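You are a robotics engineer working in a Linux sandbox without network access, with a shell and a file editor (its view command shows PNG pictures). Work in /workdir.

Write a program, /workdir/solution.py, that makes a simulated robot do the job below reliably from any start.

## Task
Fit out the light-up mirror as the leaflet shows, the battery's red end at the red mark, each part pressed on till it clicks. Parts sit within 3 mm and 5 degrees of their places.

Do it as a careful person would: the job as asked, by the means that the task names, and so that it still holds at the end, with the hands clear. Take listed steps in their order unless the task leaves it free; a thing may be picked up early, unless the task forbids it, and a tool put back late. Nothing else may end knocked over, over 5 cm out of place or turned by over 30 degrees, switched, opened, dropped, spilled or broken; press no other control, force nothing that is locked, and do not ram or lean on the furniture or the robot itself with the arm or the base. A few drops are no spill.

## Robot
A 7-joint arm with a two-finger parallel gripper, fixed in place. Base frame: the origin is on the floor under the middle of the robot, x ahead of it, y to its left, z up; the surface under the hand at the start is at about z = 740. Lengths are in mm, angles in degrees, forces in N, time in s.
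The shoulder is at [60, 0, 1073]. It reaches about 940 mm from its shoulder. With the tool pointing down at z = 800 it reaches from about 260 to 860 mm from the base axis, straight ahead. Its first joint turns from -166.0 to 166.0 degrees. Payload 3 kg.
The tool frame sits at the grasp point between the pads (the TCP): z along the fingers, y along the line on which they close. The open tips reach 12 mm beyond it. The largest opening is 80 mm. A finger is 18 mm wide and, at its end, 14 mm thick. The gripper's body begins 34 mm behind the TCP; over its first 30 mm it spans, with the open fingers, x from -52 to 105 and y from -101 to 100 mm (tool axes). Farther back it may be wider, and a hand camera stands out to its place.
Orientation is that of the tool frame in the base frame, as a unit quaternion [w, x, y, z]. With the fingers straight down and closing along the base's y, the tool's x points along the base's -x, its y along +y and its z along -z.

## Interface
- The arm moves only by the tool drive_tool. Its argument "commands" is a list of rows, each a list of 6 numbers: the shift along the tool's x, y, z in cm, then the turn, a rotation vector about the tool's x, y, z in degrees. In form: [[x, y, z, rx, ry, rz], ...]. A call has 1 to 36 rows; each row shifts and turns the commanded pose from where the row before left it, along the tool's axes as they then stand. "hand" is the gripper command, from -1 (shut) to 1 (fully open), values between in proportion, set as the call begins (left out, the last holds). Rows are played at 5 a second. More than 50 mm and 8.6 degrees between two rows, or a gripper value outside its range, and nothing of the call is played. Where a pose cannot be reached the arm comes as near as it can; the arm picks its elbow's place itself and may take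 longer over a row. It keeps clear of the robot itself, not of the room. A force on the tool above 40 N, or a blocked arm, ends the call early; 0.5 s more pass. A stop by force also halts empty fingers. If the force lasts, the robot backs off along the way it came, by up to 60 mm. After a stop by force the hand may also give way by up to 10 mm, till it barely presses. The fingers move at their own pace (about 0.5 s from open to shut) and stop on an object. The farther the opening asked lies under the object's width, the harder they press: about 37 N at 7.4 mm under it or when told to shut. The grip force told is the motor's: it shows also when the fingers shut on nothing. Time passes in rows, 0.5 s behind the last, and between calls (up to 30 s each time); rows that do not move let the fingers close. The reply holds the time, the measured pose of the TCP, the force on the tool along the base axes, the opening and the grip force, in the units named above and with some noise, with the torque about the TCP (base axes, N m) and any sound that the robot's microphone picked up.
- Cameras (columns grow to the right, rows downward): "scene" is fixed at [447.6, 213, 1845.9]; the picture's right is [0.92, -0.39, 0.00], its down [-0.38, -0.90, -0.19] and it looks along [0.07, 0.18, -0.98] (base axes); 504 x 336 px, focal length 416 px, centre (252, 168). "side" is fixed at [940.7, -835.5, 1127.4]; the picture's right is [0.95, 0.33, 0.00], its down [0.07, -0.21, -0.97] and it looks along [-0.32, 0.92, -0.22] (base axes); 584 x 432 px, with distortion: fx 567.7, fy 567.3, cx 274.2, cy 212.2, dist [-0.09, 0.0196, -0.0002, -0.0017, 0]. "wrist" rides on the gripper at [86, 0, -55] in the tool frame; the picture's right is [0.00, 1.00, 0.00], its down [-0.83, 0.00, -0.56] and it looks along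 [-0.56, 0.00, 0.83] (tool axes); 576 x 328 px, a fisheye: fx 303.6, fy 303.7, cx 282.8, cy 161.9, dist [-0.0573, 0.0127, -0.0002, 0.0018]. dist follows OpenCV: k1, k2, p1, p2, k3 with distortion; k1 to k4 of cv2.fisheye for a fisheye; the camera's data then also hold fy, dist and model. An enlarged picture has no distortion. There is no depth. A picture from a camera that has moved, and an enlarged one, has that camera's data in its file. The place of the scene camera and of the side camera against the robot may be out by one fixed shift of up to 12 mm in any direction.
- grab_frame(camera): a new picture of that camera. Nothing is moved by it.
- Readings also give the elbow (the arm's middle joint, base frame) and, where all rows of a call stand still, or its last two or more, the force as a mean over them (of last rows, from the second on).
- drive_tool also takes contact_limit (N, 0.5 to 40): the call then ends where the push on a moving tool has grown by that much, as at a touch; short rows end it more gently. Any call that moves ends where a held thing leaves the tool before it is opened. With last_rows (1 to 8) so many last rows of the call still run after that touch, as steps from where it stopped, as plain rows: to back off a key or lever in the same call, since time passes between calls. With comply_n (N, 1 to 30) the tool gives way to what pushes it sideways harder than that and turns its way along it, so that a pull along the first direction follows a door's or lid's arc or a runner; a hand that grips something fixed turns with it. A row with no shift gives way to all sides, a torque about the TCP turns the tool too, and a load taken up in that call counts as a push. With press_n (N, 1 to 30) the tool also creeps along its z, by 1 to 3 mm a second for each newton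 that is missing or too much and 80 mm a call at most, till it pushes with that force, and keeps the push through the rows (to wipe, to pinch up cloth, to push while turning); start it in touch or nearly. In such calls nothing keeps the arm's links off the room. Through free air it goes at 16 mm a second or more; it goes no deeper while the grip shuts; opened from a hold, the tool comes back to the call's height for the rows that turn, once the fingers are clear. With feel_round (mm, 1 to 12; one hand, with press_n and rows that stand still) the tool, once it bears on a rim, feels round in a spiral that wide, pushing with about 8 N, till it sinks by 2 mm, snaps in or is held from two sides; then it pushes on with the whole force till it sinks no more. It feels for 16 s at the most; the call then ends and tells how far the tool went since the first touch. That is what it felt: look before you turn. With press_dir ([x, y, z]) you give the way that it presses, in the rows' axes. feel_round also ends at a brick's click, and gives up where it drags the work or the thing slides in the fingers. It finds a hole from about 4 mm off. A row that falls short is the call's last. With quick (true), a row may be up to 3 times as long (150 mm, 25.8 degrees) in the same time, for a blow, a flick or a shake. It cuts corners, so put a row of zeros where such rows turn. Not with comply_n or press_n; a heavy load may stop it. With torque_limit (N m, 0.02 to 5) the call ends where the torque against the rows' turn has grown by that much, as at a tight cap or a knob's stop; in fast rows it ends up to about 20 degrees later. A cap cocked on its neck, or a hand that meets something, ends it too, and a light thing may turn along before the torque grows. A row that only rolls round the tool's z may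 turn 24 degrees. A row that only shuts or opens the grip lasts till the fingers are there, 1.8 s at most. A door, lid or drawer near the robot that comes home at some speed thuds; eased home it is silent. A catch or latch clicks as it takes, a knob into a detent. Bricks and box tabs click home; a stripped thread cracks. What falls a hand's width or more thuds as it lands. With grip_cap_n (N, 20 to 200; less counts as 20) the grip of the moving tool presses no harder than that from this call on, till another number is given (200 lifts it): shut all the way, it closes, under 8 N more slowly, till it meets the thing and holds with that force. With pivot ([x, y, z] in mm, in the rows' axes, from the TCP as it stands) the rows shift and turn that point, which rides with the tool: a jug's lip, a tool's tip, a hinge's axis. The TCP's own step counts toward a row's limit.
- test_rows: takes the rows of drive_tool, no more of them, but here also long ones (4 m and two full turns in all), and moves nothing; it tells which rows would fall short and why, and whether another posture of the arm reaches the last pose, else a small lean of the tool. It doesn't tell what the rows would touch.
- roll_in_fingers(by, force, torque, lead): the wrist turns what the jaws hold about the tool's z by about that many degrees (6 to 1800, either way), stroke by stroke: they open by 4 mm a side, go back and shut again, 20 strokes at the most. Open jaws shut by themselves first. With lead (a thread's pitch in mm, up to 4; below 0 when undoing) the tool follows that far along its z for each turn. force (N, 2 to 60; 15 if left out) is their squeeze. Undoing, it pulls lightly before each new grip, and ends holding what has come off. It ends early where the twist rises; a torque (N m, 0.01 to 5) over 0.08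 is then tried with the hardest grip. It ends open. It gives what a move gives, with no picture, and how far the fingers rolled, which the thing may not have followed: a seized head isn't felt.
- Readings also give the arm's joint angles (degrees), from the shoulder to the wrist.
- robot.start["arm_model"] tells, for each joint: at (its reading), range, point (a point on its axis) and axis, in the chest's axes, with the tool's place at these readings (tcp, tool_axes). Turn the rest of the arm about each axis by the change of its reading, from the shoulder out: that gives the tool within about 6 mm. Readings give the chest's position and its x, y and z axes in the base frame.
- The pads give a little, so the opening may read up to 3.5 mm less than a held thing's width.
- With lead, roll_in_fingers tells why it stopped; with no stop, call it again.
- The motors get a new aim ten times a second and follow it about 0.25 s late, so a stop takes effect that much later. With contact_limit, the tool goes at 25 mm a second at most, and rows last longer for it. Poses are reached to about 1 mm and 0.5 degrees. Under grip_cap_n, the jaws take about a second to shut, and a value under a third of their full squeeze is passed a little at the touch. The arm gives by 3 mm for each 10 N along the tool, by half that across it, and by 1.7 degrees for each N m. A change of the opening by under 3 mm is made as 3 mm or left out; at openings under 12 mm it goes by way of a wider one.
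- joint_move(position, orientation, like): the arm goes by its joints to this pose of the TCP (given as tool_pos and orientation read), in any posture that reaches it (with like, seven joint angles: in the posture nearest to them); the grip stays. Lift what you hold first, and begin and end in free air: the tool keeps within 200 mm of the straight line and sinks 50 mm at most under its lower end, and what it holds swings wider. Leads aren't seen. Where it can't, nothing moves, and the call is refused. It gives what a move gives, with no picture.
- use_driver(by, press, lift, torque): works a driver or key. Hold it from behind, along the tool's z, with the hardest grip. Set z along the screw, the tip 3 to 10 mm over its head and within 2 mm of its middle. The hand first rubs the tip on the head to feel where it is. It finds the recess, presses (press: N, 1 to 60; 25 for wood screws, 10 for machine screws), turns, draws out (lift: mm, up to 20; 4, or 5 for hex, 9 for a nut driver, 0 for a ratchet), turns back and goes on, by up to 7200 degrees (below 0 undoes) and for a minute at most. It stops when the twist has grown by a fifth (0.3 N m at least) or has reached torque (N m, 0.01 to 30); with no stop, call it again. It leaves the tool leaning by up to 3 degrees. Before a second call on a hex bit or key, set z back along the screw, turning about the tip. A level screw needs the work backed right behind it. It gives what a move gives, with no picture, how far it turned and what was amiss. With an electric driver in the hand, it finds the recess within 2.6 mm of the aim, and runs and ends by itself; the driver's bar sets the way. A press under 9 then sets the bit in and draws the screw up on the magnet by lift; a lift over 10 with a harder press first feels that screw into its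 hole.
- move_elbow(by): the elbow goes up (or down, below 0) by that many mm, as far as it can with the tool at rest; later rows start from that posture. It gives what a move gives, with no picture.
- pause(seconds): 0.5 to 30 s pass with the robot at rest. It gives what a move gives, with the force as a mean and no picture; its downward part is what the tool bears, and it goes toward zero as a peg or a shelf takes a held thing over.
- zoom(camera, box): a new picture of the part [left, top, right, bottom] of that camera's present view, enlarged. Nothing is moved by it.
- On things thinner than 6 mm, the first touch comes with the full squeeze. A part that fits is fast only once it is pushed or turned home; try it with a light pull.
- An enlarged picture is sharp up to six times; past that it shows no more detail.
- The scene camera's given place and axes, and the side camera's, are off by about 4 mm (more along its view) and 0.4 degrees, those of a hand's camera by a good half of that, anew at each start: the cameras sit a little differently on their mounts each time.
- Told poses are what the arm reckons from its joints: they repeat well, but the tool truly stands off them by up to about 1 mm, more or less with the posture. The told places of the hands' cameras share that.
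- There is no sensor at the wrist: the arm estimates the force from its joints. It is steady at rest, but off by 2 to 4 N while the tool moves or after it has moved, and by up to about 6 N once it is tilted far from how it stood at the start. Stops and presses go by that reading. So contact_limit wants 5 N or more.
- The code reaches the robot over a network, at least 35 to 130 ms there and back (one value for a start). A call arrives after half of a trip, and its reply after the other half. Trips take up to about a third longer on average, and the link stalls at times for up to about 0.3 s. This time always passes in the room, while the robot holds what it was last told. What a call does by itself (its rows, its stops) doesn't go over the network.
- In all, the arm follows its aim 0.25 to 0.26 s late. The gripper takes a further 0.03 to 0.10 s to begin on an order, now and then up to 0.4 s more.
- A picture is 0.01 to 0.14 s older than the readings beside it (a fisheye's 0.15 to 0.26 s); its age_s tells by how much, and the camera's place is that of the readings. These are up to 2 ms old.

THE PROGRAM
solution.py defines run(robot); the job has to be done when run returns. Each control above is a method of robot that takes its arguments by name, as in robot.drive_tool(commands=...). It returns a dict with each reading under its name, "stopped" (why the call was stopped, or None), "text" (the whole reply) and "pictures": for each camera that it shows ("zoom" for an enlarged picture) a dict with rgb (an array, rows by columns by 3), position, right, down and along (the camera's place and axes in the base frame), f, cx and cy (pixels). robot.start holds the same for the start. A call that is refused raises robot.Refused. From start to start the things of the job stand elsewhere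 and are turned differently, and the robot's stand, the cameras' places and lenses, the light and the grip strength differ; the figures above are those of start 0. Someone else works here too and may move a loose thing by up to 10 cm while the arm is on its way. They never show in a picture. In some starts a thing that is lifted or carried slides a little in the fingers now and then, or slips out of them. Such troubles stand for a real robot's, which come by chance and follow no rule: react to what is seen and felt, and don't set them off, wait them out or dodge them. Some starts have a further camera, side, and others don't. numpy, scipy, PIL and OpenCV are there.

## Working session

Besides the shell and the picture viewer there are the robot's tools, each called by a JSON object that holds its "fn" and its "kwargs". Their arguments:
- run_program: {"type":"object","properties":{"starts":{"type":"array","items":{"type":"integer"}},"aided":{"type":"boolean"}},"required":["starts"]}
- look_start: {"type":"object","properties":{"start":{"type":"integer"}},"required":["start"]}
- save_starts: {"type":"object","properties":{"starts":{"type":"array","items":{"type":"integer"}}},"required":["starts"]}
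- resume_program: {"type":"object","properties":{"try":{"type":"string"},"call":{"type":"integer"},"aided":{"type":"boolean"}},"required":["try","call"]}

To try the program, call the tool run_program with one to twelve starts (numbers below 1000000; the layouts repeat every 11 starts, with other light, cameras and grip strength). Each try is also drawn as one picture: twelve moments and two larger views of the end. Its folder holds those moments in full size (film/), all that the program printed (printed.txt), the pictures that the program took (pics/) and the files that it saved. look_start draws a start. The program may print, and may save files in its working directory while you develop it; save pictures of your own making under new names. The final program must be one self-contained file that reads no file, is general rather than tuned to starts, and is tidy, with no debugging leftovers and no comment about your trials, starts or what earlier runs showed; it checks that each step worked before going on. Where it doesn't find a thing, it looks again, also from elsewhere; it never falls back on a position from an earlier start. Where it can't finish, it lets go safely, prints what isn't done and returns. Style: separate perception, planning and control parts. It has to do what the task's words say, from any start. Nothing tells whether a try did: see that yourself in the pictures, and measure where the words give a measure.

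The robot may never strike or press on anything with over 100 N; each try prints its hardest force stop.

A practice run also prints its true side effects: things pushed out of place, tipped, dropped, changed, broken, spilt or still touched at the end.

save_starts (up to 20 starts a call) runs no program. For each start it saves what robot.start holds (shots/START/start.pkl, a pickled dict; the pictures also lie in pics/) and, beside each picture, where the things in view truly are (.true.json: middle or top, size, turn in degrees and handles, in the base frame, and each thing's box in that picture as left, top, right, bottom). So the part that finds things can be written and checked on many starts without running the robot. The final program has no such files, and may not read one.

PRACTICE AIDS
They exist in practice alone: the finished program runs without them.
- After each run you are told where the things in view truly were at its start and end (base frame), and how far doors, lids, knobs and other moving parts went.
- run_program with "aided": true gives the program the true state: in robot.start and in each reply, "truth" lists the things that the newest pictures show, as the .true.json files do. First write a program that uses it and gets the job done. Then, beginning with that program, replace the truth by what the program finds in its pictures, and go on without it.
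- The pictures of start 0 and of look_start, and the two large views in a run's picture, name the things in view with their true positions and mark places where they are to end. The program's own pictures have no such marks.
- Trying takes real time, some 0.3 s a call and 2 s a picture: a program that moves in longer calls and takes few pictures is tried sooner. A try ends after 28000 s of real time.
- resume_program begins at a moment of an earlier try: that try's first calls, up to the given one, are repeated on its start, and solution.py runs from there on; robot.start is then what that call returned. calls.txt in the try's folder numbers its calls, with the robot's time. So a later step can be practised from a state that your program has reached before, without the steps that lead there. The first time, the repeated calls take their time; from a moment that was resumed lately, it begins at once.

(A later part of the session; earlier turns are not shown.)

```bash
cd /workdir && wc -l src/*.py dev/*.py && cat build.sh && cat src/60_job.py
```

```text
   107 src/10_geometry.py
   271 src/20_models.py
    78 src/31_camera.py
   132 src/32_edges.py
   245 src/33_survey.py
    99 src/34_closeups.py
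    86 src/41_kinematics.py
   286 src/42_planner.py
   128 src/51_arm.py
   297 src/60_job.py
   138 dev/base.py
    50 dev/c1.py
     6 dev/dbg.py
    21 dev/e1.py
    23 dev/e2.py
    17 dev/e3.py
    11 dev/e4.py
    16 dev/e5.py
    28 dev/e6.py
    36 dev/e7.py
    40 dev/e8.py
    12 dev/e9.py
     6 dev/ed.py
   147 dev/fit.py
    59 dev/hooks.py
    13 dev/lib.py
    29 dev/logs.py
     9 dev/m1.py
    30 dev/m2.py
    26 dev/m3.py
    25 dev/m4.py
    30 dev/m5.py
    25 dev/m6.py
     9 dev/m7.py
    20 dev/m8.py
    12 dev/t1.py
     9 dev/t10.py
     6 dev/t2.py
    15 dev/t3.py
     8 dev/t4.py
    23 dev/t5.py
    22 dev/t6.py
    25 dev/t7.py
    16 dev/t8.py
     9 dev/t9.py
    12 dev/tools.py
  2712 total
#!/bin/bash
cd /workdir && python - "$@" <<'PY'
import glob,sys
s='\n\n\n'.join(open(f).read().strip('\n') for f in sorted(glob.glob('src/*.py')))+'\n'
for f in sys.argv[1:]: s+=open('dev/'+f).read()
open('solution.py','w').write(s); compile(s,'solution.py','exec'); print(len(s.splitlines()),'lines')
PY
# ======================================================================================
# The job
# ======================================================================================


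class Job:
    def __init__(self, robot):
        self.arm = Arm(robot)
        self.eyes = Eyes(robot, self.arm)
        self.layout = Layout(find_table(self.eyes.scene))
        self.kinematics = Kinematics(robot.start)
        self.planner = Planner(self.kinematics, self.layout)
        self.calibrated = False
        self.carrying = None   # the move under way while a part is in the hand
        self.refuted = []

    def run(self):
        for kind in PARTS:
            while self.layout.empty_seats(kind):
                self.persist(kind)

    def persist(self, kind):
        """Fits one more part of the kind, taking stock after each setback."""
        for attempt in range(8):
            try:
                if attempt or not self.calibrated:
                    self.let_go()
                    self.take_stock()
                return self.fit_one(kind)
            except Setback as setback:
                print(f"{kind.name}: {setback}")
        raise DeadEnd(f"no {kind.name} would go on")

    # Getting about

    def go(self, goal):
        """Moves the tool to the goal, or to a safe height over it, clear of everything known."""
        arm, cloud = self.arm, hand(self.arm.gap)
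        if self.carrying:
            hull = self.carrying.part.kind.shape.hull
            cloud = np.vstack([cloud, apply(inverse(self.carrying.grasp.hold), hull[::len(hull) // 100 + 1])])
        goal = self.planner.aloft(goal, cloud)
        path = self.planner.route(arm.tool, arm.posture, goal, cloud, bool(self.carrying))
        if path is not None:
            arm.travel([arm.tool, path[0]], path, [path[-1], goal], pace=35 if self.carrying else 45)
        if np.linalg.norm(arm.tool[:3, 3] - goal[:3, 3]) > 12 or angle_between(arm.tool, goal) > 5:
            self.planner.failed.append(goal)
            raise Setback("the arm did not get there")
        self.check_grip()
        return goal

    def face(self, target, distance, pitch, yaws=range(0, 360, 20)):
        """Takes the hand's camera to where it faces the target; False if there is no such place."""
        tool = self.planner.vantage(target, distance, self.eyes.mount, pitch, np.array(yaws), self.arm.tool)
        if tool is not None:
            self.go(tool)
        return tool is not None

    def park(self, elsewhere=False):
        self.go(self.planner.parking(self.eyes.scene.eye, self.arm.tool, self.arm.tool if elsewhere else None))

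    def check_grip(self):
        if self.carrying and not self.arm.holds(self.carrying.grasp):
            raise Setback("the part slipped out")

    def let_go(self):
        """Lays down what the hand holds, where it was taken from, and lifts the hand clear."""
        if self.carrying and self.arm.holds(self.carrying.grasp):
            self.lay_down(replace(self.carrying, put=self.carrying.pick))
        self.carrying = None
        self.arm.set_gap(self.arm.gap + RELEASE)
        self.arm.rise(self.planner.aloft(self.arm.tool, hand(self.arm.gap))[2, 3] - self.arm.tool[2, 3])

    # Looking

    def survey(self, elsewhere=False):
        """Reads the layout from the scene camera; returns the picture, or None if it shows no frame."""
        self.park(elsewhere)
        whole, large = self.eyes.overview()
        self.layout.table = find_table(whole)
        arm = [*self.kinematics.links(self.arm.posture), apply(self.arm.tool, hand(80))]
        return large if read_layout(View(large, self.layout.table, arm), self.layout, self.refuted) else None

    def take_stock(self):
        picture = self.survey() or self.survey(elsewhere=True)
        if picture is None:
            raise Setback("the frame is not to be seen")
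        if not self.calibrated:
            self.calibrate(picture)

    def calibrate(self, overview):
        """Finds both cameras' errors from pictures of the frame taken all round it."""
        rough, sightings = self.layout.frame, []
        facing = self.kinematics.azimuth(rough.middle) + 180
        self.arm.set_gap(80)
        for swing, pitch, distance in ((-110, 0, 250), (-55, -30, 300), (0, 0, 230), (55, -30, 300), (110, 0, 250)):
            if self.face(rough.middle + DECK / 2 * Z, distance, pitch, facing + swing + np.array([-10, 0, 10])):
                camera = self.eyes.close_up(rough.middle, 400)
                marks = frame_marks(camera, rough, self.eyes.finger_blockers())
                sightings += [(self.arm.tool, camera, *marks)] if marks else []
        if len(sightings) < 3:
            raise Setback("the frame is not where it was seen")
        error, frame, misfit = solve_mounting(sightings, rough, self.eyes.mount)
        if misfit > 3:
            raise Setback("the pictures of the frame disagree")
        self.eyes.wrist_error, self.layout.frame, self.calibrated = error, frame, True
        self.eyes.scene_error = solve_scene(overview, frame, rough)
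        overview.pose = self.eyes.scene_error @ overview.pose
        self.layout.table = apply(self.eyes.scene_error, self.layout.table) * [1, 1, 0] + TABLE_TOP * Z
        read_layout(View(overview, self.layout.table), self.layout, self.refuted)

    def inspect(self, move):
        """Looks at the part from just behind the grasp and returns it as it truly lies."""
        self.arm.set_gap(move.gap + 12)
        self.go(raised(move.pick @ shift(0, 0, -45), 15))
        camera = self.eyes.close_up(move.part.middle, 55 + move.part.kind.size.max())
        part, quality = examine(camera, move.part, self.eyes.finger_blockers())
        self.layout.loose.remove(move.part)
        if quality < 0.45:
            self.refuted.append(move.part)
            raise Setback("the part is not where it was seen")
        self.layout.loose.append(part)
        return part

    def loose(self, kind):
        return [part for part in self.layout.loose if part.kind is kind]

    def sweep(self, kind):
        """Looks over the table with the hand's camera until it sees a part of the kind."""
        self.arm.set_gap(80)
        for spot in self.planner.lookouts():
            if not self.loose(kind) and self.face(spot, 330, -30):
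                view = View(self.eyes.close_up(spot, 500), self.layout.table, self.eyes.finger_blockers())
                self.layout.loose += [part for part in sight_parts(view, self.layout, self.refuted) if part.kind is kind]

    def sight_frame(self, near, blockers=()):
        """The frame's pose, as exact as it can be had round a point on it."""
        camera = self.eyes.close_up(near, 400)
        frame, quality = track_frame(camera, self.layout, near, [*self.eyes.finger_blockers(), *blockers])
        if quality < 0.45:
            raise Setback("the frame is not where it was")
        if np.linalg.norm(apply(frame @ inverse(self.layout.frame.pose), near) - near) > 2.5:
            self.layout.frame = Thing(FRAME, flat(*frame[:2, 3], TABLE_TOP, yaw_of(frame)))
        return frame

    def sits(self, kind, seat, play=0.0):
        """Whether the hand's camera shows a part of the kind in the seat, or up to play mm over it."""
        middle = self.layout.seated(kind, seat).middle
        layout = replace(self.layout, frame=Thing(FRAME, self.sight_frame(middle)))
        camera = self.eyes.close_up(middle, 55 + kind.size.max())
        offset, quality = seat_offset(camera, layout, kind, seat, self.eyes.finger_blockers(), play)
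        return quality > 0.3 and np.linalg.norm(offset - offset[2].clip(0, play) * Z) < 3

    # Handling parts

    def fit_one(self, kind):
        if not self.loose(kind):
            self.survey(elsewhere=True)
        if not self.loose(kind) and self.press_stray(kind):
            return
        if not self.loose(kind):
            self.sweep(kind)
        parts, seat = self.loose(kind), self.planner.next_seat(kind)
        if not parts:
            raise Setback("none is to be seen")
        for _ in range(5):
            move = self.confirmed_move(parts, seat)
            self.pick(move)
            if move.seat:
                return self.fit(move)
            parts = [self.lay_down(move)]
        raise Setback("no good grasp came of laying it down")

    def confirmed_move(self, parts, seat):
        """The next move, planned anew on a close look at its part until the two agree."""
        looked = None
        for _ in range(4):
            move = self.planner.next_move(parts, seat)
            if move is None:
                break
            if looked and np.linalg.norm(move.part.middle - looked.part.middle) < 10:
                return move
            looked, parts = move, [self.inspect(move)]
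        raise Setback("no way to take it was found")

    def pick(self, move):
        arm = self.arm
        arm.set_gap(move.gap)
        arm.settle(self.go(move.pick))
        if arm.lower(move.pick, 8, 5) > 2.5:
            self.planner.failed.append(move.pick)
            raise Setback("the hand met something on its way down")
        hold = squared(inverse(move.part.pose) @ arm.tool, move.grasp.hold)
        arm.set_gap(0)
        if not arm.holds(move.grasp):
            arm.set_gap(move.gap - RELEASE)
            raise Setback("the fingers did not close on the part")
        move.put, move.grasp = move.put @ inverse(move.grasp.hold) @ hold, replace(move.grasp, hold=hold)
        self.carrying = move
        self.layout.loose.remove(move.part)

    def lay_down(self, move):
        """Sets the part down at the move's end and returns it."""
        self.go(move.put)
        self.arm.lower(move.put, 7, 5)
        self.check_grip()
        part = Thing(move.part.kind, self.arm.tool @ inverse(move.grasp.hold))
        part = part.settled(floor_under(part.middle, [self.layout.frame]))
        self.arm.set_gap(move.gap)
        self.carrying = None
        self.layout.loose.append(part)
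        return part

    def fit(self, move):
        """Carries the part to its seat, presses it home and checks that it stays there."""
        kind, arm = move.part.kind, self.arm
        goal, clicks = self.line_up(move), arm.clicks
        self.insert(move, goal)
        arm.push(30, 0.7)
        self.check_grip()
        if arm.clicks == clicks:
            self.sight_frame(goal[:3, 3], [apply(arm.tool @ inverse(move.grasp.hold), kind.shape.hull)])
        arm.rise(max(0.0, 0.2 * arm.state["wrist_force"][2] - 1))
        arm.set_gap(move.grasp.width + RELEASE)
        self.carrying = None
        arm.rise(35)
        if arm.clicks == clicks:
            self.poke(kind, move.seat)
        self.confirm(kind, move.seat)

    def line_up(self, move):
        """Brings the part over its seat; returns the tool's pose that seats it, as the pictures have it."""
        kind, arm = move.part.kind, self.arm
        place = inverse(self.layout.frame.pose) @ move.put @ inverse(move.grasp.hold)
        self.go(raised(move.put, kind.entry + 12))
        held = Thing(kind, arm.tool @ inverse(move.grasp.hold))
        frame = self.sight_frame(self.layout.seated(kind, move.seat).middle, [held.hull])
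        seen, quality = track_held(self.eyes.close_up(held.middle, 45 + kind.size.max()), held, arm.tool, arm.gap)
        if quality < 0.3:
            raise Setback("the part has shifted in the fingers")
        return frame @ place @ inverse(slide_in_hand(held, seen, arm.tool)) @ arm.tool

    def insert(self, move, goal):
        """Lowers the held part into its seat, as far as it goes without being pressed."""
        kind, arm = move.part.kind, self.arm
        mouth = raised(goal, kind.entry + 4)
        if arm.lower(mouth, 8, 5) > 3:
            raise Setback("the hand met something on its way down")
        arm.settle(mouth)
        arm.lower(raised(goal, -1), 7, 2)
        for remedy in (lambda: arm.push(15, 1), arm.feel_round, lambda: arm.push(15, 1), None):
            self.check_grip()
            if arm.tool[2, 3] - goal[2, 3] < 4:
                return
            if remedy is None:
                raise Setback("it did not go into its seat")
            self.sight_frame(goal[:3, 3], [apply(arm.tool @ inverse(move.grasp.hold), kind.shape.hull)])
            remedy()

    def poke(self, kind, seat):
        """Presses a part that stands in its seat home with the shut fingertips."""
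        part = self.layout.seated(kind, seat)
        goal = self.planner.poking(part)
        self.layout.loose.append(Thing(kind, raised(part.pose, kind.entry)))
        self.go(raised(goal, kind.entry + 12))
        self.layout.loose.pop()
        self.arm.set_gap(0)
        self.arm.lower(raised(goal, -2), 7, 3)
        self.arm.push(34, 0.7)
        self.arm.rise(45)
        self.arm.set_gap(60)

    def confirm(self, kind, seat):
        self.arm.travel(pace=15)
        if not self.sits(kind, seat):
            raise Setback("it is not seen in its seat")
        self.layout.fitted.append((kind, seat))

    def press_stray(self, kind):
        """Presses home a part that has come to stand in a seat; False if there is none."""
        self.arm.set_gap(60)
        for seat in self.layout.empty_seats(kind):
            if self.face(self.layout.seated(kind, seat).middle, 170, 0) and self.sits(kind, seat, kind.entry):
                self.poke(kind, seat)
                self.confirm(kind, seat)
                return True
        return False


def run(robot):
    job = Job(robot)
    try:
        job.run()
    except DeadEnd as reason:
        print(f"Stopped: {reason}.")
    job.let_go()
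    job.park()
```

```bash
cd /workdir && cat src/51_arm.py src/34_closeups.py
```

```text
# ======================================================================================
# Control
# ======================================================================================


class Setback(Exception):
    """A step did not work; the job takes stock and tries again."""


class DeadEnd(Exception):
    """The job can't be finished."""


STILL = [0.0] * 6


def rows_along(poses, pace):
    """Even rows for drive_tool through the poses, each at most pace mm long."""
    poses = np.asarray(poses)
    rotations, places = Rotation.from_matrix(poses[:, :3, :3]), poses[:, :3, 3]
    turns = np.degrees((rotations[:-1].inv() * rotations[1:]).magnitude())
    effort = np.r_[0, np.cumsum(np.maximum(np.linalg.norm(np.diff(places, axis=0), axis=1) / pace, turns / 8) + 1e-6)]
    at = spaced(0, effort[-1], 1)
    rotations, places = Slerp(effort, rotations)(at), np.stack([np.interp(at, effort, line) for line in places.T], 1)
    back = rotations[:-1].inv()
    return np.c_[back.apply(np.diff(places, axis=0)) / 10, (back * rotations[1:]).as_rotvec(degrees=True)].tolist()


class Arm:
    """Moves the tool and the fingers, always from where they were last measured."""

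    def __init__(self, robot):
        self.robot, self.state = robot, robot.start
        self.clicks = 0

    @property
    def tool(self):
        w, x, y, z = self.state["orientation"]
        return pose(Rotation.from_quat([x, y, z, w]).as_matrix(), self.state["tool_pos"])

    @property
    def posture(self):
        return np.radians(self.state["joint angles"])

    @property
    def gap(self):
        return self.state["finger_gap"]

    def drive(self, rows, **options):
        """Plays the rows; False if they were cut short."""
        for first in range(0, len(rows), 36):
            try:
                self.state = self.robot.drive_tool(commands=rows[first:first + 36], **options)
            except self.robot.Refused as refusal:
                raise Setback(f"a move was refused: {refusal}") from None
            self.clicks += "snap" in str(self.state.get("heard"))
            if self.state["stopped"]:
                return False
        return True

    def travel(self, *legs, pace):
        """Along each leg's poses, with a halt between legs so that no corner is cut."""
        legs = [rows_along(leg, pace) for leg in legs]
        rows = [row for leg in legs if np.abs(leg).sum() > 0.02 for row in leg + [STILL]]
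        if not self.drive(rows + [STILL] * 2):
            raise Setback(f"a move ended early: {self.state['stopped']}")

    def settle(self, goal):
        """A short straight move, repeated until the tool stands at the goal."""
        for _ in range(3):
            if np.linalg.norm(self.tool[:3, 3] - goal[:3, 3]) > 0.4 or angle_between(self.tool, goal) > 0.4:
                self.travel([self.tool, goal], pace=15)

    def rise(self, height):
        return self.drive(rows_along([self.tool, raised(self.tool, height)], 15))

    def lower(self, goal, limit, pace):
        """Towards the goal until the push has grown by the limit; returns the height left."""
        self.drive(rows_along([self.tool, goal], pace), contact_limit=limit)
        return self.tool[2, 3] - goal[2, 3]

    def push(self, limit, pace):
        """Straight down, far enough for the arm's give to build up the push."""
        self.lower(raised(self.tool, -4 - 0.35 * limit), limit, pace)

    def feel_round(self):
        self.drive([STILL] * 10, press_n=9, feel_round=4, press_dir=(-self.tool[2, :3]).tolist())

    def set_gap(self, gap):
        self.drive([STILL] * 3, hand=float(np.clip(gap / 40 - 1, -1, 1)))

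    def holds(self, grasp):
        return grasp.width - 4 < self.gap < grasp.span + 1.5


class Eyes:
    """Takes pictures and puts right the errors in the cameras' told places."""

    def __init__(self, robot, arm):
        self.robot, self.arm = robot, arm
        self.scene, self.lens = (Camera(robot.start["pictures"][name]) for name in ("scene", "wrist"))
        self.mount = inverse(arm.tool) @ self.lens.pose
        self.scene_error = self.wrist_error = np.eye(4)

    def zoom(self, name, corner, size):
        box = [float(edge) for edge in (*corner, *(corner + size))]
        return Camera(self.robot.zoom(camera=name, box=box)["pictures"]["zoom"])

    def overview(self):
        """The scene camera's whole view, and the same three times as large."""
        whole = Camera(self.robot.grab_frame(camera="scene")["pictures"]["scene"])
        size = np.floor(whole.size / 2.9)
        tiles = [self.zoom("scene", step * (whole.size - size), size) for step in lattice(*[[0, 0.5, 1]] * 2)]
        large = stitch(whole, tiles, 3)
        whole.pose = large.pose = self.scene_error @ whole.pose
        return whole, large

    def close_up(self, target, field):
        """A picture by the hand's camera that spans about so many mm at the target."""
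        tool, lens = self.arm.tool, self.lens
        lens.pose = tool @ self.mount
        side = int(min(field * lens.focal[0] / np.linalg.norm(target - lens.eye), lens.size.min()))
        camera = self.zoom("wrist", np.clip(lens.project(target) - side / 2, 0, lens.size - side), side)
        camera.pose = tool @ self.wrist_error @ inverse(tool) @ camera.pose
        return camera

    def finger_blockers(self):
        return [apply(self.arm.tool, finger) for finger in fingers(self.arm.gap)]
def about(point, motion):
    """The motion, with its turns taken about the point."""
    return lambda x: shift(*point) @ motion(x) @ shift(*-point)


def red_end_ahead(camera, battery):
    """Whether the battery's red end is where its pose has it."""
    ends = battery.middle + np.outer([22, -22], battery.pose[:3, 0]) + 10 * Z
    red, _, blue = sample(camera.tone, camera.project(ends[:, None] + lattice(*[[-2, 0, 2]] * 2, [0]))).mean(1).T
    return red[0] / (blue[0] + 8) > red[1] / (blue[1] + 8)


def examine(camera, part, blockers):
    """The part as a close picture shows it, however it lies, and how well the picture bears that out."""
    kind, tried = part.kind, [either_way(camera, part, 9, 25, blockers)]
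    if tried[0][1] < 0.7:
        spot = [*part.middle[:2], (part.pose @ inverse(kind.rests[part.rest]))[2, 3]]
        for rest in kind.rests[:3]:
            yaws = [0] if Thing(kind, rest).stands_round else range(0, 360 if len(kind.spins) > 2 else 180, 45)
            for yaw in yaws:
                other, quality = locate(camera, Thing(kind, flat(*spot, yaw) @ rest), 12, 25, blockers)
                tried.append((other, quality - 0.03 - 0.04 * (other.rest > 0)))
    found, quality = max(tried, key=lambda entry: entry[1])
    if kind is BATTERY and not red_end_ahead(camera, found):
        found = reversed_part(found)
    return found, quality


def track_frame(camera, layout, near, blockers):
    """The frame's pose as seen from close by, most exact near a point, and the fit's quality."""
    motion = about(near, lambda x: flat(*x))
    x, quality = fit_edges(camera, solids_of(layout.frame, layout.on_frame()), motion, [5, 5, 2, 1.5], blockers)
    return motion(x) @ layout.frame.pose, quality


def track_held(camera, part, tool, gap):
    """Where a part sits between the pads, along which it can slide and turn, and the fit's quality."""
    centre = pose(tool[:3, :3], part.middle)

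    def motion(x):
        return centre @ screw([*x[:3], 0, x[3], 0]) @ inverse(centre)

    x, quality = fit_edges(camera, [part.solid], motion, [6, 2, 6, 15], [apply(tool, finger) for finger in fingers(gap)])
    return motion(x) @ part.pose, quality


def slide_in_hand(expected, seen, tool):
    """The held part's pose, with a slide along the pads believed only as far as it exceeds the noise."""
    centre = pose(tool[:3, :3], expected.middle)
    change = inverse(centre) @ seen @ inverse(expected.pose) @ centre
    x = np.r_[change[:3, 3], Rotation.from_matrix(change[:3, :3]).as_rotvec(degrees=True)]
    noise = np.array([0.5, 0, 0.5, 0, 1.5, 0])
    return centre @ screw(x - x.clip(-noise, noise) * (np.abs(x) < 3 * noise)) @ inverse(centre) @ expected.pose


def seat_offset(camera, layout, kind, seat, blockers, play):
    """How a part stands off its seat, up to play mm too high, and the fit's quality."""
    part = layout.seated(kind, seat)
    x, quality = fit_edges(camera, [(kind.shape, raised(part.pose, play / 2))], lambda x: shift(*x),
                           [3, 3, 3 + play / 2], blockers)
    return x + play / 2 * Z, quality


def frame_marks(camera, frame, blockers):
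    """Points of the frame, in its own axes, and the pixels at which a picture shows them; else None."""
    rough, _ = locate(camera, frame, 25, 4, blockers, rounds=4)
    motion = about(rough.middle, screw)
    x, quality = fit_edges(camera, solids_of(rough), motion, [2, 2, 4, 0.7, 0.7, 0.5], blockers, rounds=2)
    seen = Thing(FRAME, motion(x) @ rough.pose)
    points = visible_edges(camera, solids_of(seen), blockers)[0][::12]
    return (apply(inverse(seen.pose), points), camera.project(points)) if quality > 0.45 else None


def solve_mounting(sightings, frame, mount):
    """The error in the hand camera's told place, the frame, and the worst picture's misfit in pixels.

    Each sighting holds the tool's pose, the camera, and the frame's marks with their pixels.
    """
    def unpack(x):
        return mount @ screw(x[:6]) @ inverse(mount), sliding(frame)(x[6:]) @ frame.pose

    def misses(x):
        error, T = unpack(x)
        return [camera.project(apply(tool @ inverse(error) @ inverse(tool) @ T, points)) - pixels
                for tool, camera, points, pixels in sightings]

    def residuals(x):
        return np.r_[np.concatenate([miss.ravel() / len(miss) ** 0.5 for miss in misses(x)]), x[:3] / 6, x[3:6]]

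    x = optimize.least_squares(residuals, np.zeros(9)).x
    error, T = unpack(x)
    return error, Thing(FRAME, T), max(np.sqrt((miss ** 2).mean()) for miss in misses(x))


def solve_scene(camera, frame, rough):
    """The change of the scene camera's pose that makes it see the frame where that truly is."""
    motion = about(rough.middle, lambda x: flat(*x))
    x, _ = fit_edges(camera, solids_of(rough), motion, [6, 6, 18, 1], rounds=4)
    return frame.pose @ inverse(motion(x) @ rough.pose)
```

```bash
cd /workdir && cat src/10_geometry.py src/20_models.py
```

```text
"""Fits out the light-up mirror in the leaflet's order: lamps, globes, battery, cover, button, knob.

Sections: geometry, models of the things, perception, planning, control, and the job itself.
Lengths are in mm, angles in degrees (joint angles in radians), forces in N, poses are 4 x 4.
"""
from copy import copy
from dataclasses import dataclass, field, replace
from functools import cache

import cv2
import numpy as np
from scipy import ndimage, optimize
from scipy.spatial import ConvexHull
from scipy.spatial.transform import Rotation, Slerp

# ======================================================================================
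# Geometry
# ======================================================================================

X, Y, Z = np.eye(3)


def unit(v):
    v = np.asarray(v, float)
    return v / np.maximum(np.linalg.norm(v, axis=-1, keepdims=True), 1e-12)


def wrap(angle):
    return (angle + 180) % 360 - 180


def pose(axes=np.eye(3), origin=(0, 0, 0)):
    T = np.eye(4)
    T[:3, :3], T[:3, 3] = axes, origin
    return T


def shift(*origin):
    return pose(origin=origin)


def turn(axis, angle):
    return pose(Rotation.from_rotvec(axis * np.radians(angle)).as_matrix())


def screw(x):
    """The pose of a shift x[:3] and a rotation vector x[3:]."""
    return pose(Rotation.from_rotvec(np.radians(x[3:])).as_matrix(), x[:3])


def flat(x, y, z, yaw=0.0):
    """A level pose."""
    c, s = np.cos(np.radians(yaw)), np.sin(np.radians(yaw))
    return np.array([[c, -s, 0, x], [s, c, 0, y], [0, 0, 1, z], [0, 0, 0, 1.0]])


def inverse(T):
    return pose(T[:3, :3].T, -T[:3, :3].T @ T[:3, 3])


def apply(T, points):
    return np.asarray(points, float) @ T[:3, :3].T + T[:3, 3]


def raised(T, height):
    return shift(0, 0, height) @ T


def bearing(v):
    return np.degrees(np.arctan2(v[..., 1], v[..., 0]))


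def heading(angle):
    angle = np.radians(angle)
    return np.stack([np.cos(angle), np.sin(angle), 0 * angle], -1)


def angle_between(A, B):
    return np.degrees(np.arccos(np.clip((np.trace(A[:3, :3].T @ B[:3, :3]) - 1) / 2, -1, 1)))


def tool_pose(origin, yaw, pitch=0.0, roll=0.0):
    """Fingers down; the camera's side faces yaw, pitch lowers that side, roll lowers one finger."""
    return pose(Rotation.from_euler("ZYX", [yaw, pitch, roll + 180], degrees=True).as_matrix(), origin)


def yaw_of(tool):
    return bearing(tool[..., :3, 0])


def pitch_of(tool):
    return np.degrees(np.arctan2(-tool[..., 2, 0], np.linalg.norm(tool[..., 2, 1:3], axis=-1) * -np.sign(tool[..., 2, 2])))


def roll_of(tool):
    return np.degrees(np.arctan2(-tool[..., 2, 1], -tool[..., 2, 2]))


def lattice(*axes):
    """Every combination of the axes' values, one in each row."""
    return np.stack(np.meshgrid(*axes, indexing="ij"), -1).reshape(-1, len(axes))


def spaced(low, high, step):
    return np.linspace(low, high, int(np.ceil(abs(high - low) / step)) + 1)


# ======================================================================================
# Models of the things and of the hand
# ======================================================================================

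TABLE_TOP = 740.0

# Colour classes, as bits, so that a surface can allow several.
WOOD, WHITE, PINK, DARK, YELLOW, BLUE, RED = (1 << bit for bit in range(7))
GLARE, ANY = WHITE | YELLOW, 127


class Lathe:
    """A solid of revolution about z, from smooth runs of (radius, height) with their colours."""

    def __init__(self, *runs):
        profile, normals, paints = [], [], []
        for run, paint in runs:
            run = np.array(run, float)
            length = np.r_[0, np.cumsum(np.linalg.norm(np.diff(run, axis=0), axis=1))]
            at = spaced(0, length[-1], 1.2)
            profile.append(np.stack([np.interp(at, length, column) for column in run.T], 1))
            normals.append(unit(np.gradient(profile[-1], axis=0))[:, ::-1] * [1, -1])
            paints += [paint] * len(at)
        self.creases = np.cumsum([len(run) for run in profile])[:-1] - 1
        profile, normals = np.vstack(profile), np.vstack(normals)
        self.radial = heading(np.linspace(0, 360, 73))
        self.mesh = profile[:, None, :1] * self.radial + profile[:, None, 1:] * Z
        self.mesh_normals = normals[:, None, :1] * self.radial + normals[:, None, 1:] * Z
        self.points, self.normals = self.mesh.reshape(-1, 3), self.mesh_normals.reshape(-1, 3)
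        self.paints = np.repeat(paints, 73)
        self.areas = np.repeat(profile[:, 0], 73) * 0.1
        self.hull = self.points[ConvexHull(self.points).vertices]
        self.low = profile[:, 1].min() - 1
        corners = np.vstack([profile, profile[::-1] * [-1, 1]]) + [30, -self.low]
        section = cv2.fillPoly(np.zeros((600, 600), np.uint8), [np.rint(corners * 10).astype(np.int32)], 1)
        self.section = cv2.erode(section, np.ones((5, 5)))[:, 300:] > 0

    def contains(self, points):
        row = np.clip((points[..., 2] - self.low) * 10, 0, 599).astype(int)
        column = np.clip(np.hypot(points[..., 0], points[..., 1]) * 10, 0, 299).astype(int)
        return self.section[row, column]

    def edges(self, eye):
        """Points on the outline and the creases seen from the eye, and their tangents."""
        facing = ((eye - self.mesh) * self.mesh_normals).sum(-1)
        smooth = np.setdiff1d(np.arange(len(facing) - 1), self.creases)
        points, tangents = [], []
        for a, b in ((np.s_[:, :-1], np.s_[:, 1:]), (smooth, smooth + 1)):
            flips = facing[a] * facing[b] < 0
            w = (facing[a][flips] / (facing[a][flips] - facing[b][flips]))[:, None]
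            points.append(self.mesh[a][flips] * (1 - w) + self.mesh[b][flips] * w)
            normals = self.mesh_normals[a][flips] * (1 - w) + self.mesh_normals[b][flips] * w
            tangents.append(np.cross(normals, eye - points[-1]))
        for i in self.creases:
            seen = (np.maximum(facing[i], facing[i + 1]) > 0)[:-1:2]
            points.append(self.mesh[i, :-1:2][seen])
            tangents.append(np.cross(Z, self.radial[:-1:2][seen]))
        points, tangents = np.vstack(points), unit(np.vstack(tangents))
        sight = points[:, None] + unit(eye - points)[:, None] * np.arange(0.6, 45, 1.2)[:, None]
        seen = ~self.contains(sight).any(1)
        return points[seen], tangents[seen]


class Block:
    """A box between two corners; with no height it is a rectangle drawn on a surface."""

    def __init__(self, low, high, paint=lambda points: ANY, step=1.5):
        bounds = np.array([low, high], float).T
        self.hull = lattice(*bounds)
        ticks = [spaced(*pair, step) for pair in bounds]
        points, normals, lines = [], [], []
        for i, j, k in ((0, 1, 2), (1, 2, 0), (2, 0, 1)):
            for side in (0, 1):
                points.append(lattice(*[[bounds[n, side]] if n == i else ticks[n] for n in range(3)]))
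                normals += [np.eye(3)[i] * (2 * side - 1)] * len(points[-1])
                for other in (0, 1) if low[2] < high[2] else (1,) if j == 2 else (0, 1):
                    if low[2] == high[2] and i == 2 and side == 0:
                        continue
                    for along in ticks[k][1:-1]:
                        point = np.empty(3)
                        point[[i, j, k]] = bounds[i, side], bounds[j, other], along
                        lines.append([point, np.eye(3)[k], normals[-1], np.eye(3)[j] * (2 * other - 1)])
        self.points, self.normals, self.lines = np.vstack(points), np.array(normals), np.array(lines)
        self.paints = np.broadcast_to(paint(self.points), len(self.points))
        self.areas = np.full(len(self.points), step ** 2)

    def edges(self, eye):
        points, tangents = self.lines[:, 0], self.lines[:, 1]
        seen = (np.einsum("ik,ijk->ij", eye - points, self.lines[:, 2:]) > 0).any(1)
        return points[seen], tangents[seen]


def arc(radius, centre, first, last):
    return (np.array(centre) + radius * heading(np.linspace(first, last, 40))[:, :2]).tolist()


def faceted(profile, paint):
    """Runs for a Lathe with a crease at every corner of the profile."""
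    return [(pair, paint) for pair in zip(profile, profile[1:])]


def slab(length, width, height, paint=lambda points: ANY, step=1.5):
    return Block((-length / 2, -width / 2, 0), (length / 2, width / 2, height), paint, step)


def resting(shape, *turns):
    """The pose of a shape that is turned and then stands on z = 0, its middle over the origin."""
    T = np.linalg.multi_dot([np.eye(4), np.eye(4), *turns])
    middle = apply(T, (shape.hull.min(0) + shape.hull.max(0)) / 2)
    return shift(-middle[0], -middle[1], -apply(T, shape.hull)[:, 2].min()) @ T


@dataclass(eq=False)
class Kind:
    """A sort of thing. Its z points up once it is fitted."""
    name: str
    shape: object
    colour: int               # its main colour class
    breadth: tuple            # least and greatest radius of that colour's patch, seen from above
    rests: list               # ways it lies on a level surface, the usual ones first
    grip: float = 0.0         # height on its z at which the pads take it
    seats: list = field(default_factory=list)   # its places, in the frame's axes
    spins: tuple = tuple(range(0, 360, 15))     # turns about its z that leave it the same
    entry: float = 0.0        # how far over its place it first meets the frame

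    def __post_init__(self):
        self.rests = [resting(self.shape, *turns) for turns in self.rests]
        self.size = np.ptp(self.shape.hull, axis=0)
        self.middle = self.shape.hull.min(0) + self.size / 2
        self.round = isinstance(self.shape, Lathe)
        widest = self.shape.hull[np.abs(self.shape.hull[:, 1]) > 0.49 * self.size[1], 2]
        self.waist = (widest.min() + widest.max()) / 2


UPRIGHT, INVERTED, LYING = [], [turn(X, 180)], [turn(Y, 90)]
ON_A_SIDE = [[turn(X, 90)], [turn(X, -90)]]
SOCKETS = [(-116, 100), (-39, 100), (39, 100), (116, 100), (-116, 27), (116, 27), (-116, -46), (116, -46)]
BAY, ON_PIN, DIM_PIN, RED_MARK = (0, -100), (-105, -100), (105, -100), (42, -100)
DECK = 26.0   # height of the frame's top
METAL = ANY & ~YELLOW

LAMP = Kind(
    "lamp",
    Lathe(*faceted([(0, -10), (3.35, -10), (4.35, -9), (4.35, 0)], METAL),
          *faceted([(4.35, 0), (8, 0), (8, 5)], WHITE | PINK | DARK),
          ([(7.9, 5), *arc(4, (3.9, 14), 0, 90), (0, 18)], YELLOW)),
    YELLOW, (4, 11.5), [LYING], grip=14.5, seats=[(*at, DECK + 12) for at in SOCKETS], entry=10)
GLOBE = Kind(
    "globe",
    Lathe(*faceted([(12, -16), (12, -26), (15, -26)], WHITE | DARK | PINK),
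          ([(15, -26), *arc(19.4, (0, 0), -39.4, 90)], WHITE)),
    WHITE, (12, 24), [[turn(Y, 85.5)], UPRIGHT], grip=0, seats=[(*at, DECK + 26) for at in SOCKETS], entry=30)
GLOBE.rests[0][2, 3] -= 0.9   # it lies on a facet
BATTERY = Kind(
    "battery", slab(53.5, 28, 22, lambda points: np.where(points[:, 0] > 16.7, RED, BLUE | DARK | WHITE)),
    BLUE, (6, 22), [UPRIGHT, *ON_A_SIDE, INVERTED], grip=22, seats=[(*BAY, DECK - 9)], spins=(0,), entry=9)
COVER = Kind(
    "cover", slab(62, 35, 18, lambda points: DARK | WHITE),
    DARK, (8, 26), [UPRIGHT, *ON_A_SIDE, INVERTED], grip=16, seats=[(*BAY, DECK)], spins=(0, 180), entry=14)
BUTTON = Kind(
    "button", Lathe(*faceted([(0, 0), (9, 0), (9, 14), (0, 14)], DARK)),
    DARK, (5, 13), [UPRIGHT, LYING, INVERTED], grip=14, seats=[(*ON_PIN, DECK)], entry=10)
KNOB = Kind(
    "knob", Lathe(*faceted([(0, 0), (12, 0), (12, 16), (0, 16)], YELLOW)),
    YELLOW, (7, 17), [UPRIGHT, LYING, INVERTED], grip=16, seats=[(*DIM_PIN, DECK)], entry=12)
PARTS = [LAMP, GLOBE, BATTERY, COVER, BUTTON, KNOB]


def frame_paint(points):
    to_socket = np.linalg.norm(points[:, None, :2] - np.array(SOCKETS), axis=-1).min(1)
    inner = (np.abs(points[:, :2] - [0, -20]) < [135, 105]).all(1)
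    return np.where(inner | (to_socket < 25), ANY, WHITE | PINK)


FRAME = Kind("frame", slab(296, 266, DECK, frame_paint, 2.5), ANY & ~WOOD, (90, 170), [UPRIGHT], spins=(0, 90, 180, 270))
RACK = Kind("rack", slab(172, 88, 15, lambda points: DARK, 2.5), DARK, (30, 55), [UPRIGHT], spins=(0, 180))
LEAFLET = Kind("leaflet", slab(420, 297, 0, lambda points: ANY & ~WOOD, 2.5), ANY & ~WOOD, (55, 220),
               [[turn(X, 60)]], spins=(0,))

SOCKET = Lathe(*faceted([(11.5, 0), (11.5, 11), (10.5, 12), (5.75, 12), (4.75, 11), (4.75, 0)], YELLOW))
FITTINGS = [(SOCKET, shift(*at, DECK)) for at in SOCKETS] + [
    (Lathe(*faceted([(3, 0), (3, height), (0, height)], METAL)), shift(*at, DECK))
    for at, height in ((ON_PIN, 10), (DIM_PIN, 12))]
MARKINGS = [(slab(175, 137, 0), shift(0, 4, DECK)), (slab(56, 29.5, 0), shift(*BAY, DECK)),
            (slab(10, 18, 0), shift(*RED_MARK, DECK))]


@dataclass(eq=False)
class Thing:
    kind: Kind
    pose: np.ndarray

    @property
    def middle(self):
        return apply(self.pose, self.kind.middle)

    @property
    def solid(self):
        return self.kind.shape, self.pose

    @property
    def hull(self):
        return apply(self.pose, self.kind.shape.hull)

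    @property
    def rest(self):
        """Which of its kind's ways of lying it is in."""
        axes = slice(2, 3) if self.kind.round else slice(0, 3)
        return int(np.argmin([np.linalg.norm((rest - self.pose)[2, axes]) for rest in self.kind.rests]))

    @property
    def stands_round(self):
        return self.kind.round and abs(self.pose[2, 2]) > 0.9

    def settled(self, floor):
        """The thing as it comes to rest on a level floor."""
        lying = self.kind.rests[self.rest]
        rolls = self.kind.round and not self.stands_round
        ahead = self.pose[:3, 2] if rolls else (self.pose @ inverse(lying))[:3, 0]
        return Thing(self.kind, flat(*self.middle[:2], floor, bearing(ahead)) @ lying)


@dataclass
class Layout:
    """What is known of the table and the things on it."""
    table: np.ndarray
    frame: Thing = None
    rack: Thing = None
    leaflet: Thing = None
    clutter: np.ndarray = field(default_factory=lambda: np.empty((0, 3)))
    loose: list = field(default_factory=list)
    fitted: list = field(default_factory=list)   # (kind, seat) of each part that has clicked home

    def empty_seats(self, kind):
        return [seat for seat in kind.seats if (kind, seat) not in self.fitted]

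    def seated(self, kind, seat):
        return Thing(kind, self.frame.pose @ shift(*seat))

    def on_frame(self):
        """The fitted parts that show, as solids in the frame's axes."""
        return list({seat[:2]: (kind.shape, shift(*seat)) for kind, seat in self.fitted}.values())

    def inset(self, points):
        """How far points lie inside the table's edge."""
        sides = ConvexHull(self.table[:, :2]).equations
        return -(points[..., :2] @ sides[:, :2].T + sides[:, 2]).max(-1)


PAD_CENTRE = 3.0   # along the tool's z
FINGER = Block((-9, 0, -34), (9, 14, 12), step=3.5).points
GRIPPER_BODY = np.vstack([
    Block((-20, -101, -50), (20, 101, -34), step=9).points,
    Block((-31, -101, -107), (31, 101, -50), step=14).points,
    Block((-52, -30, -84), (-20, 30, -46), step=8).points,
    Block((20, -15, -100), (100, 15, -72), step=10).points,
    apply(shift(86, 0, -57.6) @ turn(Y, -34), Block((-13, -13, -24), (13, 13, 0), step=6.5).points),
    Block((-44, -40, -160), (44, 40, -107), step=14).points,
    Block((-88, -25, -140), (88, 25, -112), step=12).points])


def fingers(gap):
    """Points on each of the two fingers, in the tool's axes."""
    x, y, z = FINGER.T
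    return [np.c_[x, side * (gap / 2 + y * np.interp(z, [-24, 12], [26 / 14, 1])), z] for side in (-1, 1)]


def hand(gap):
    return np.vstack([*fingers(gap), GRIPPER_BODY])
```

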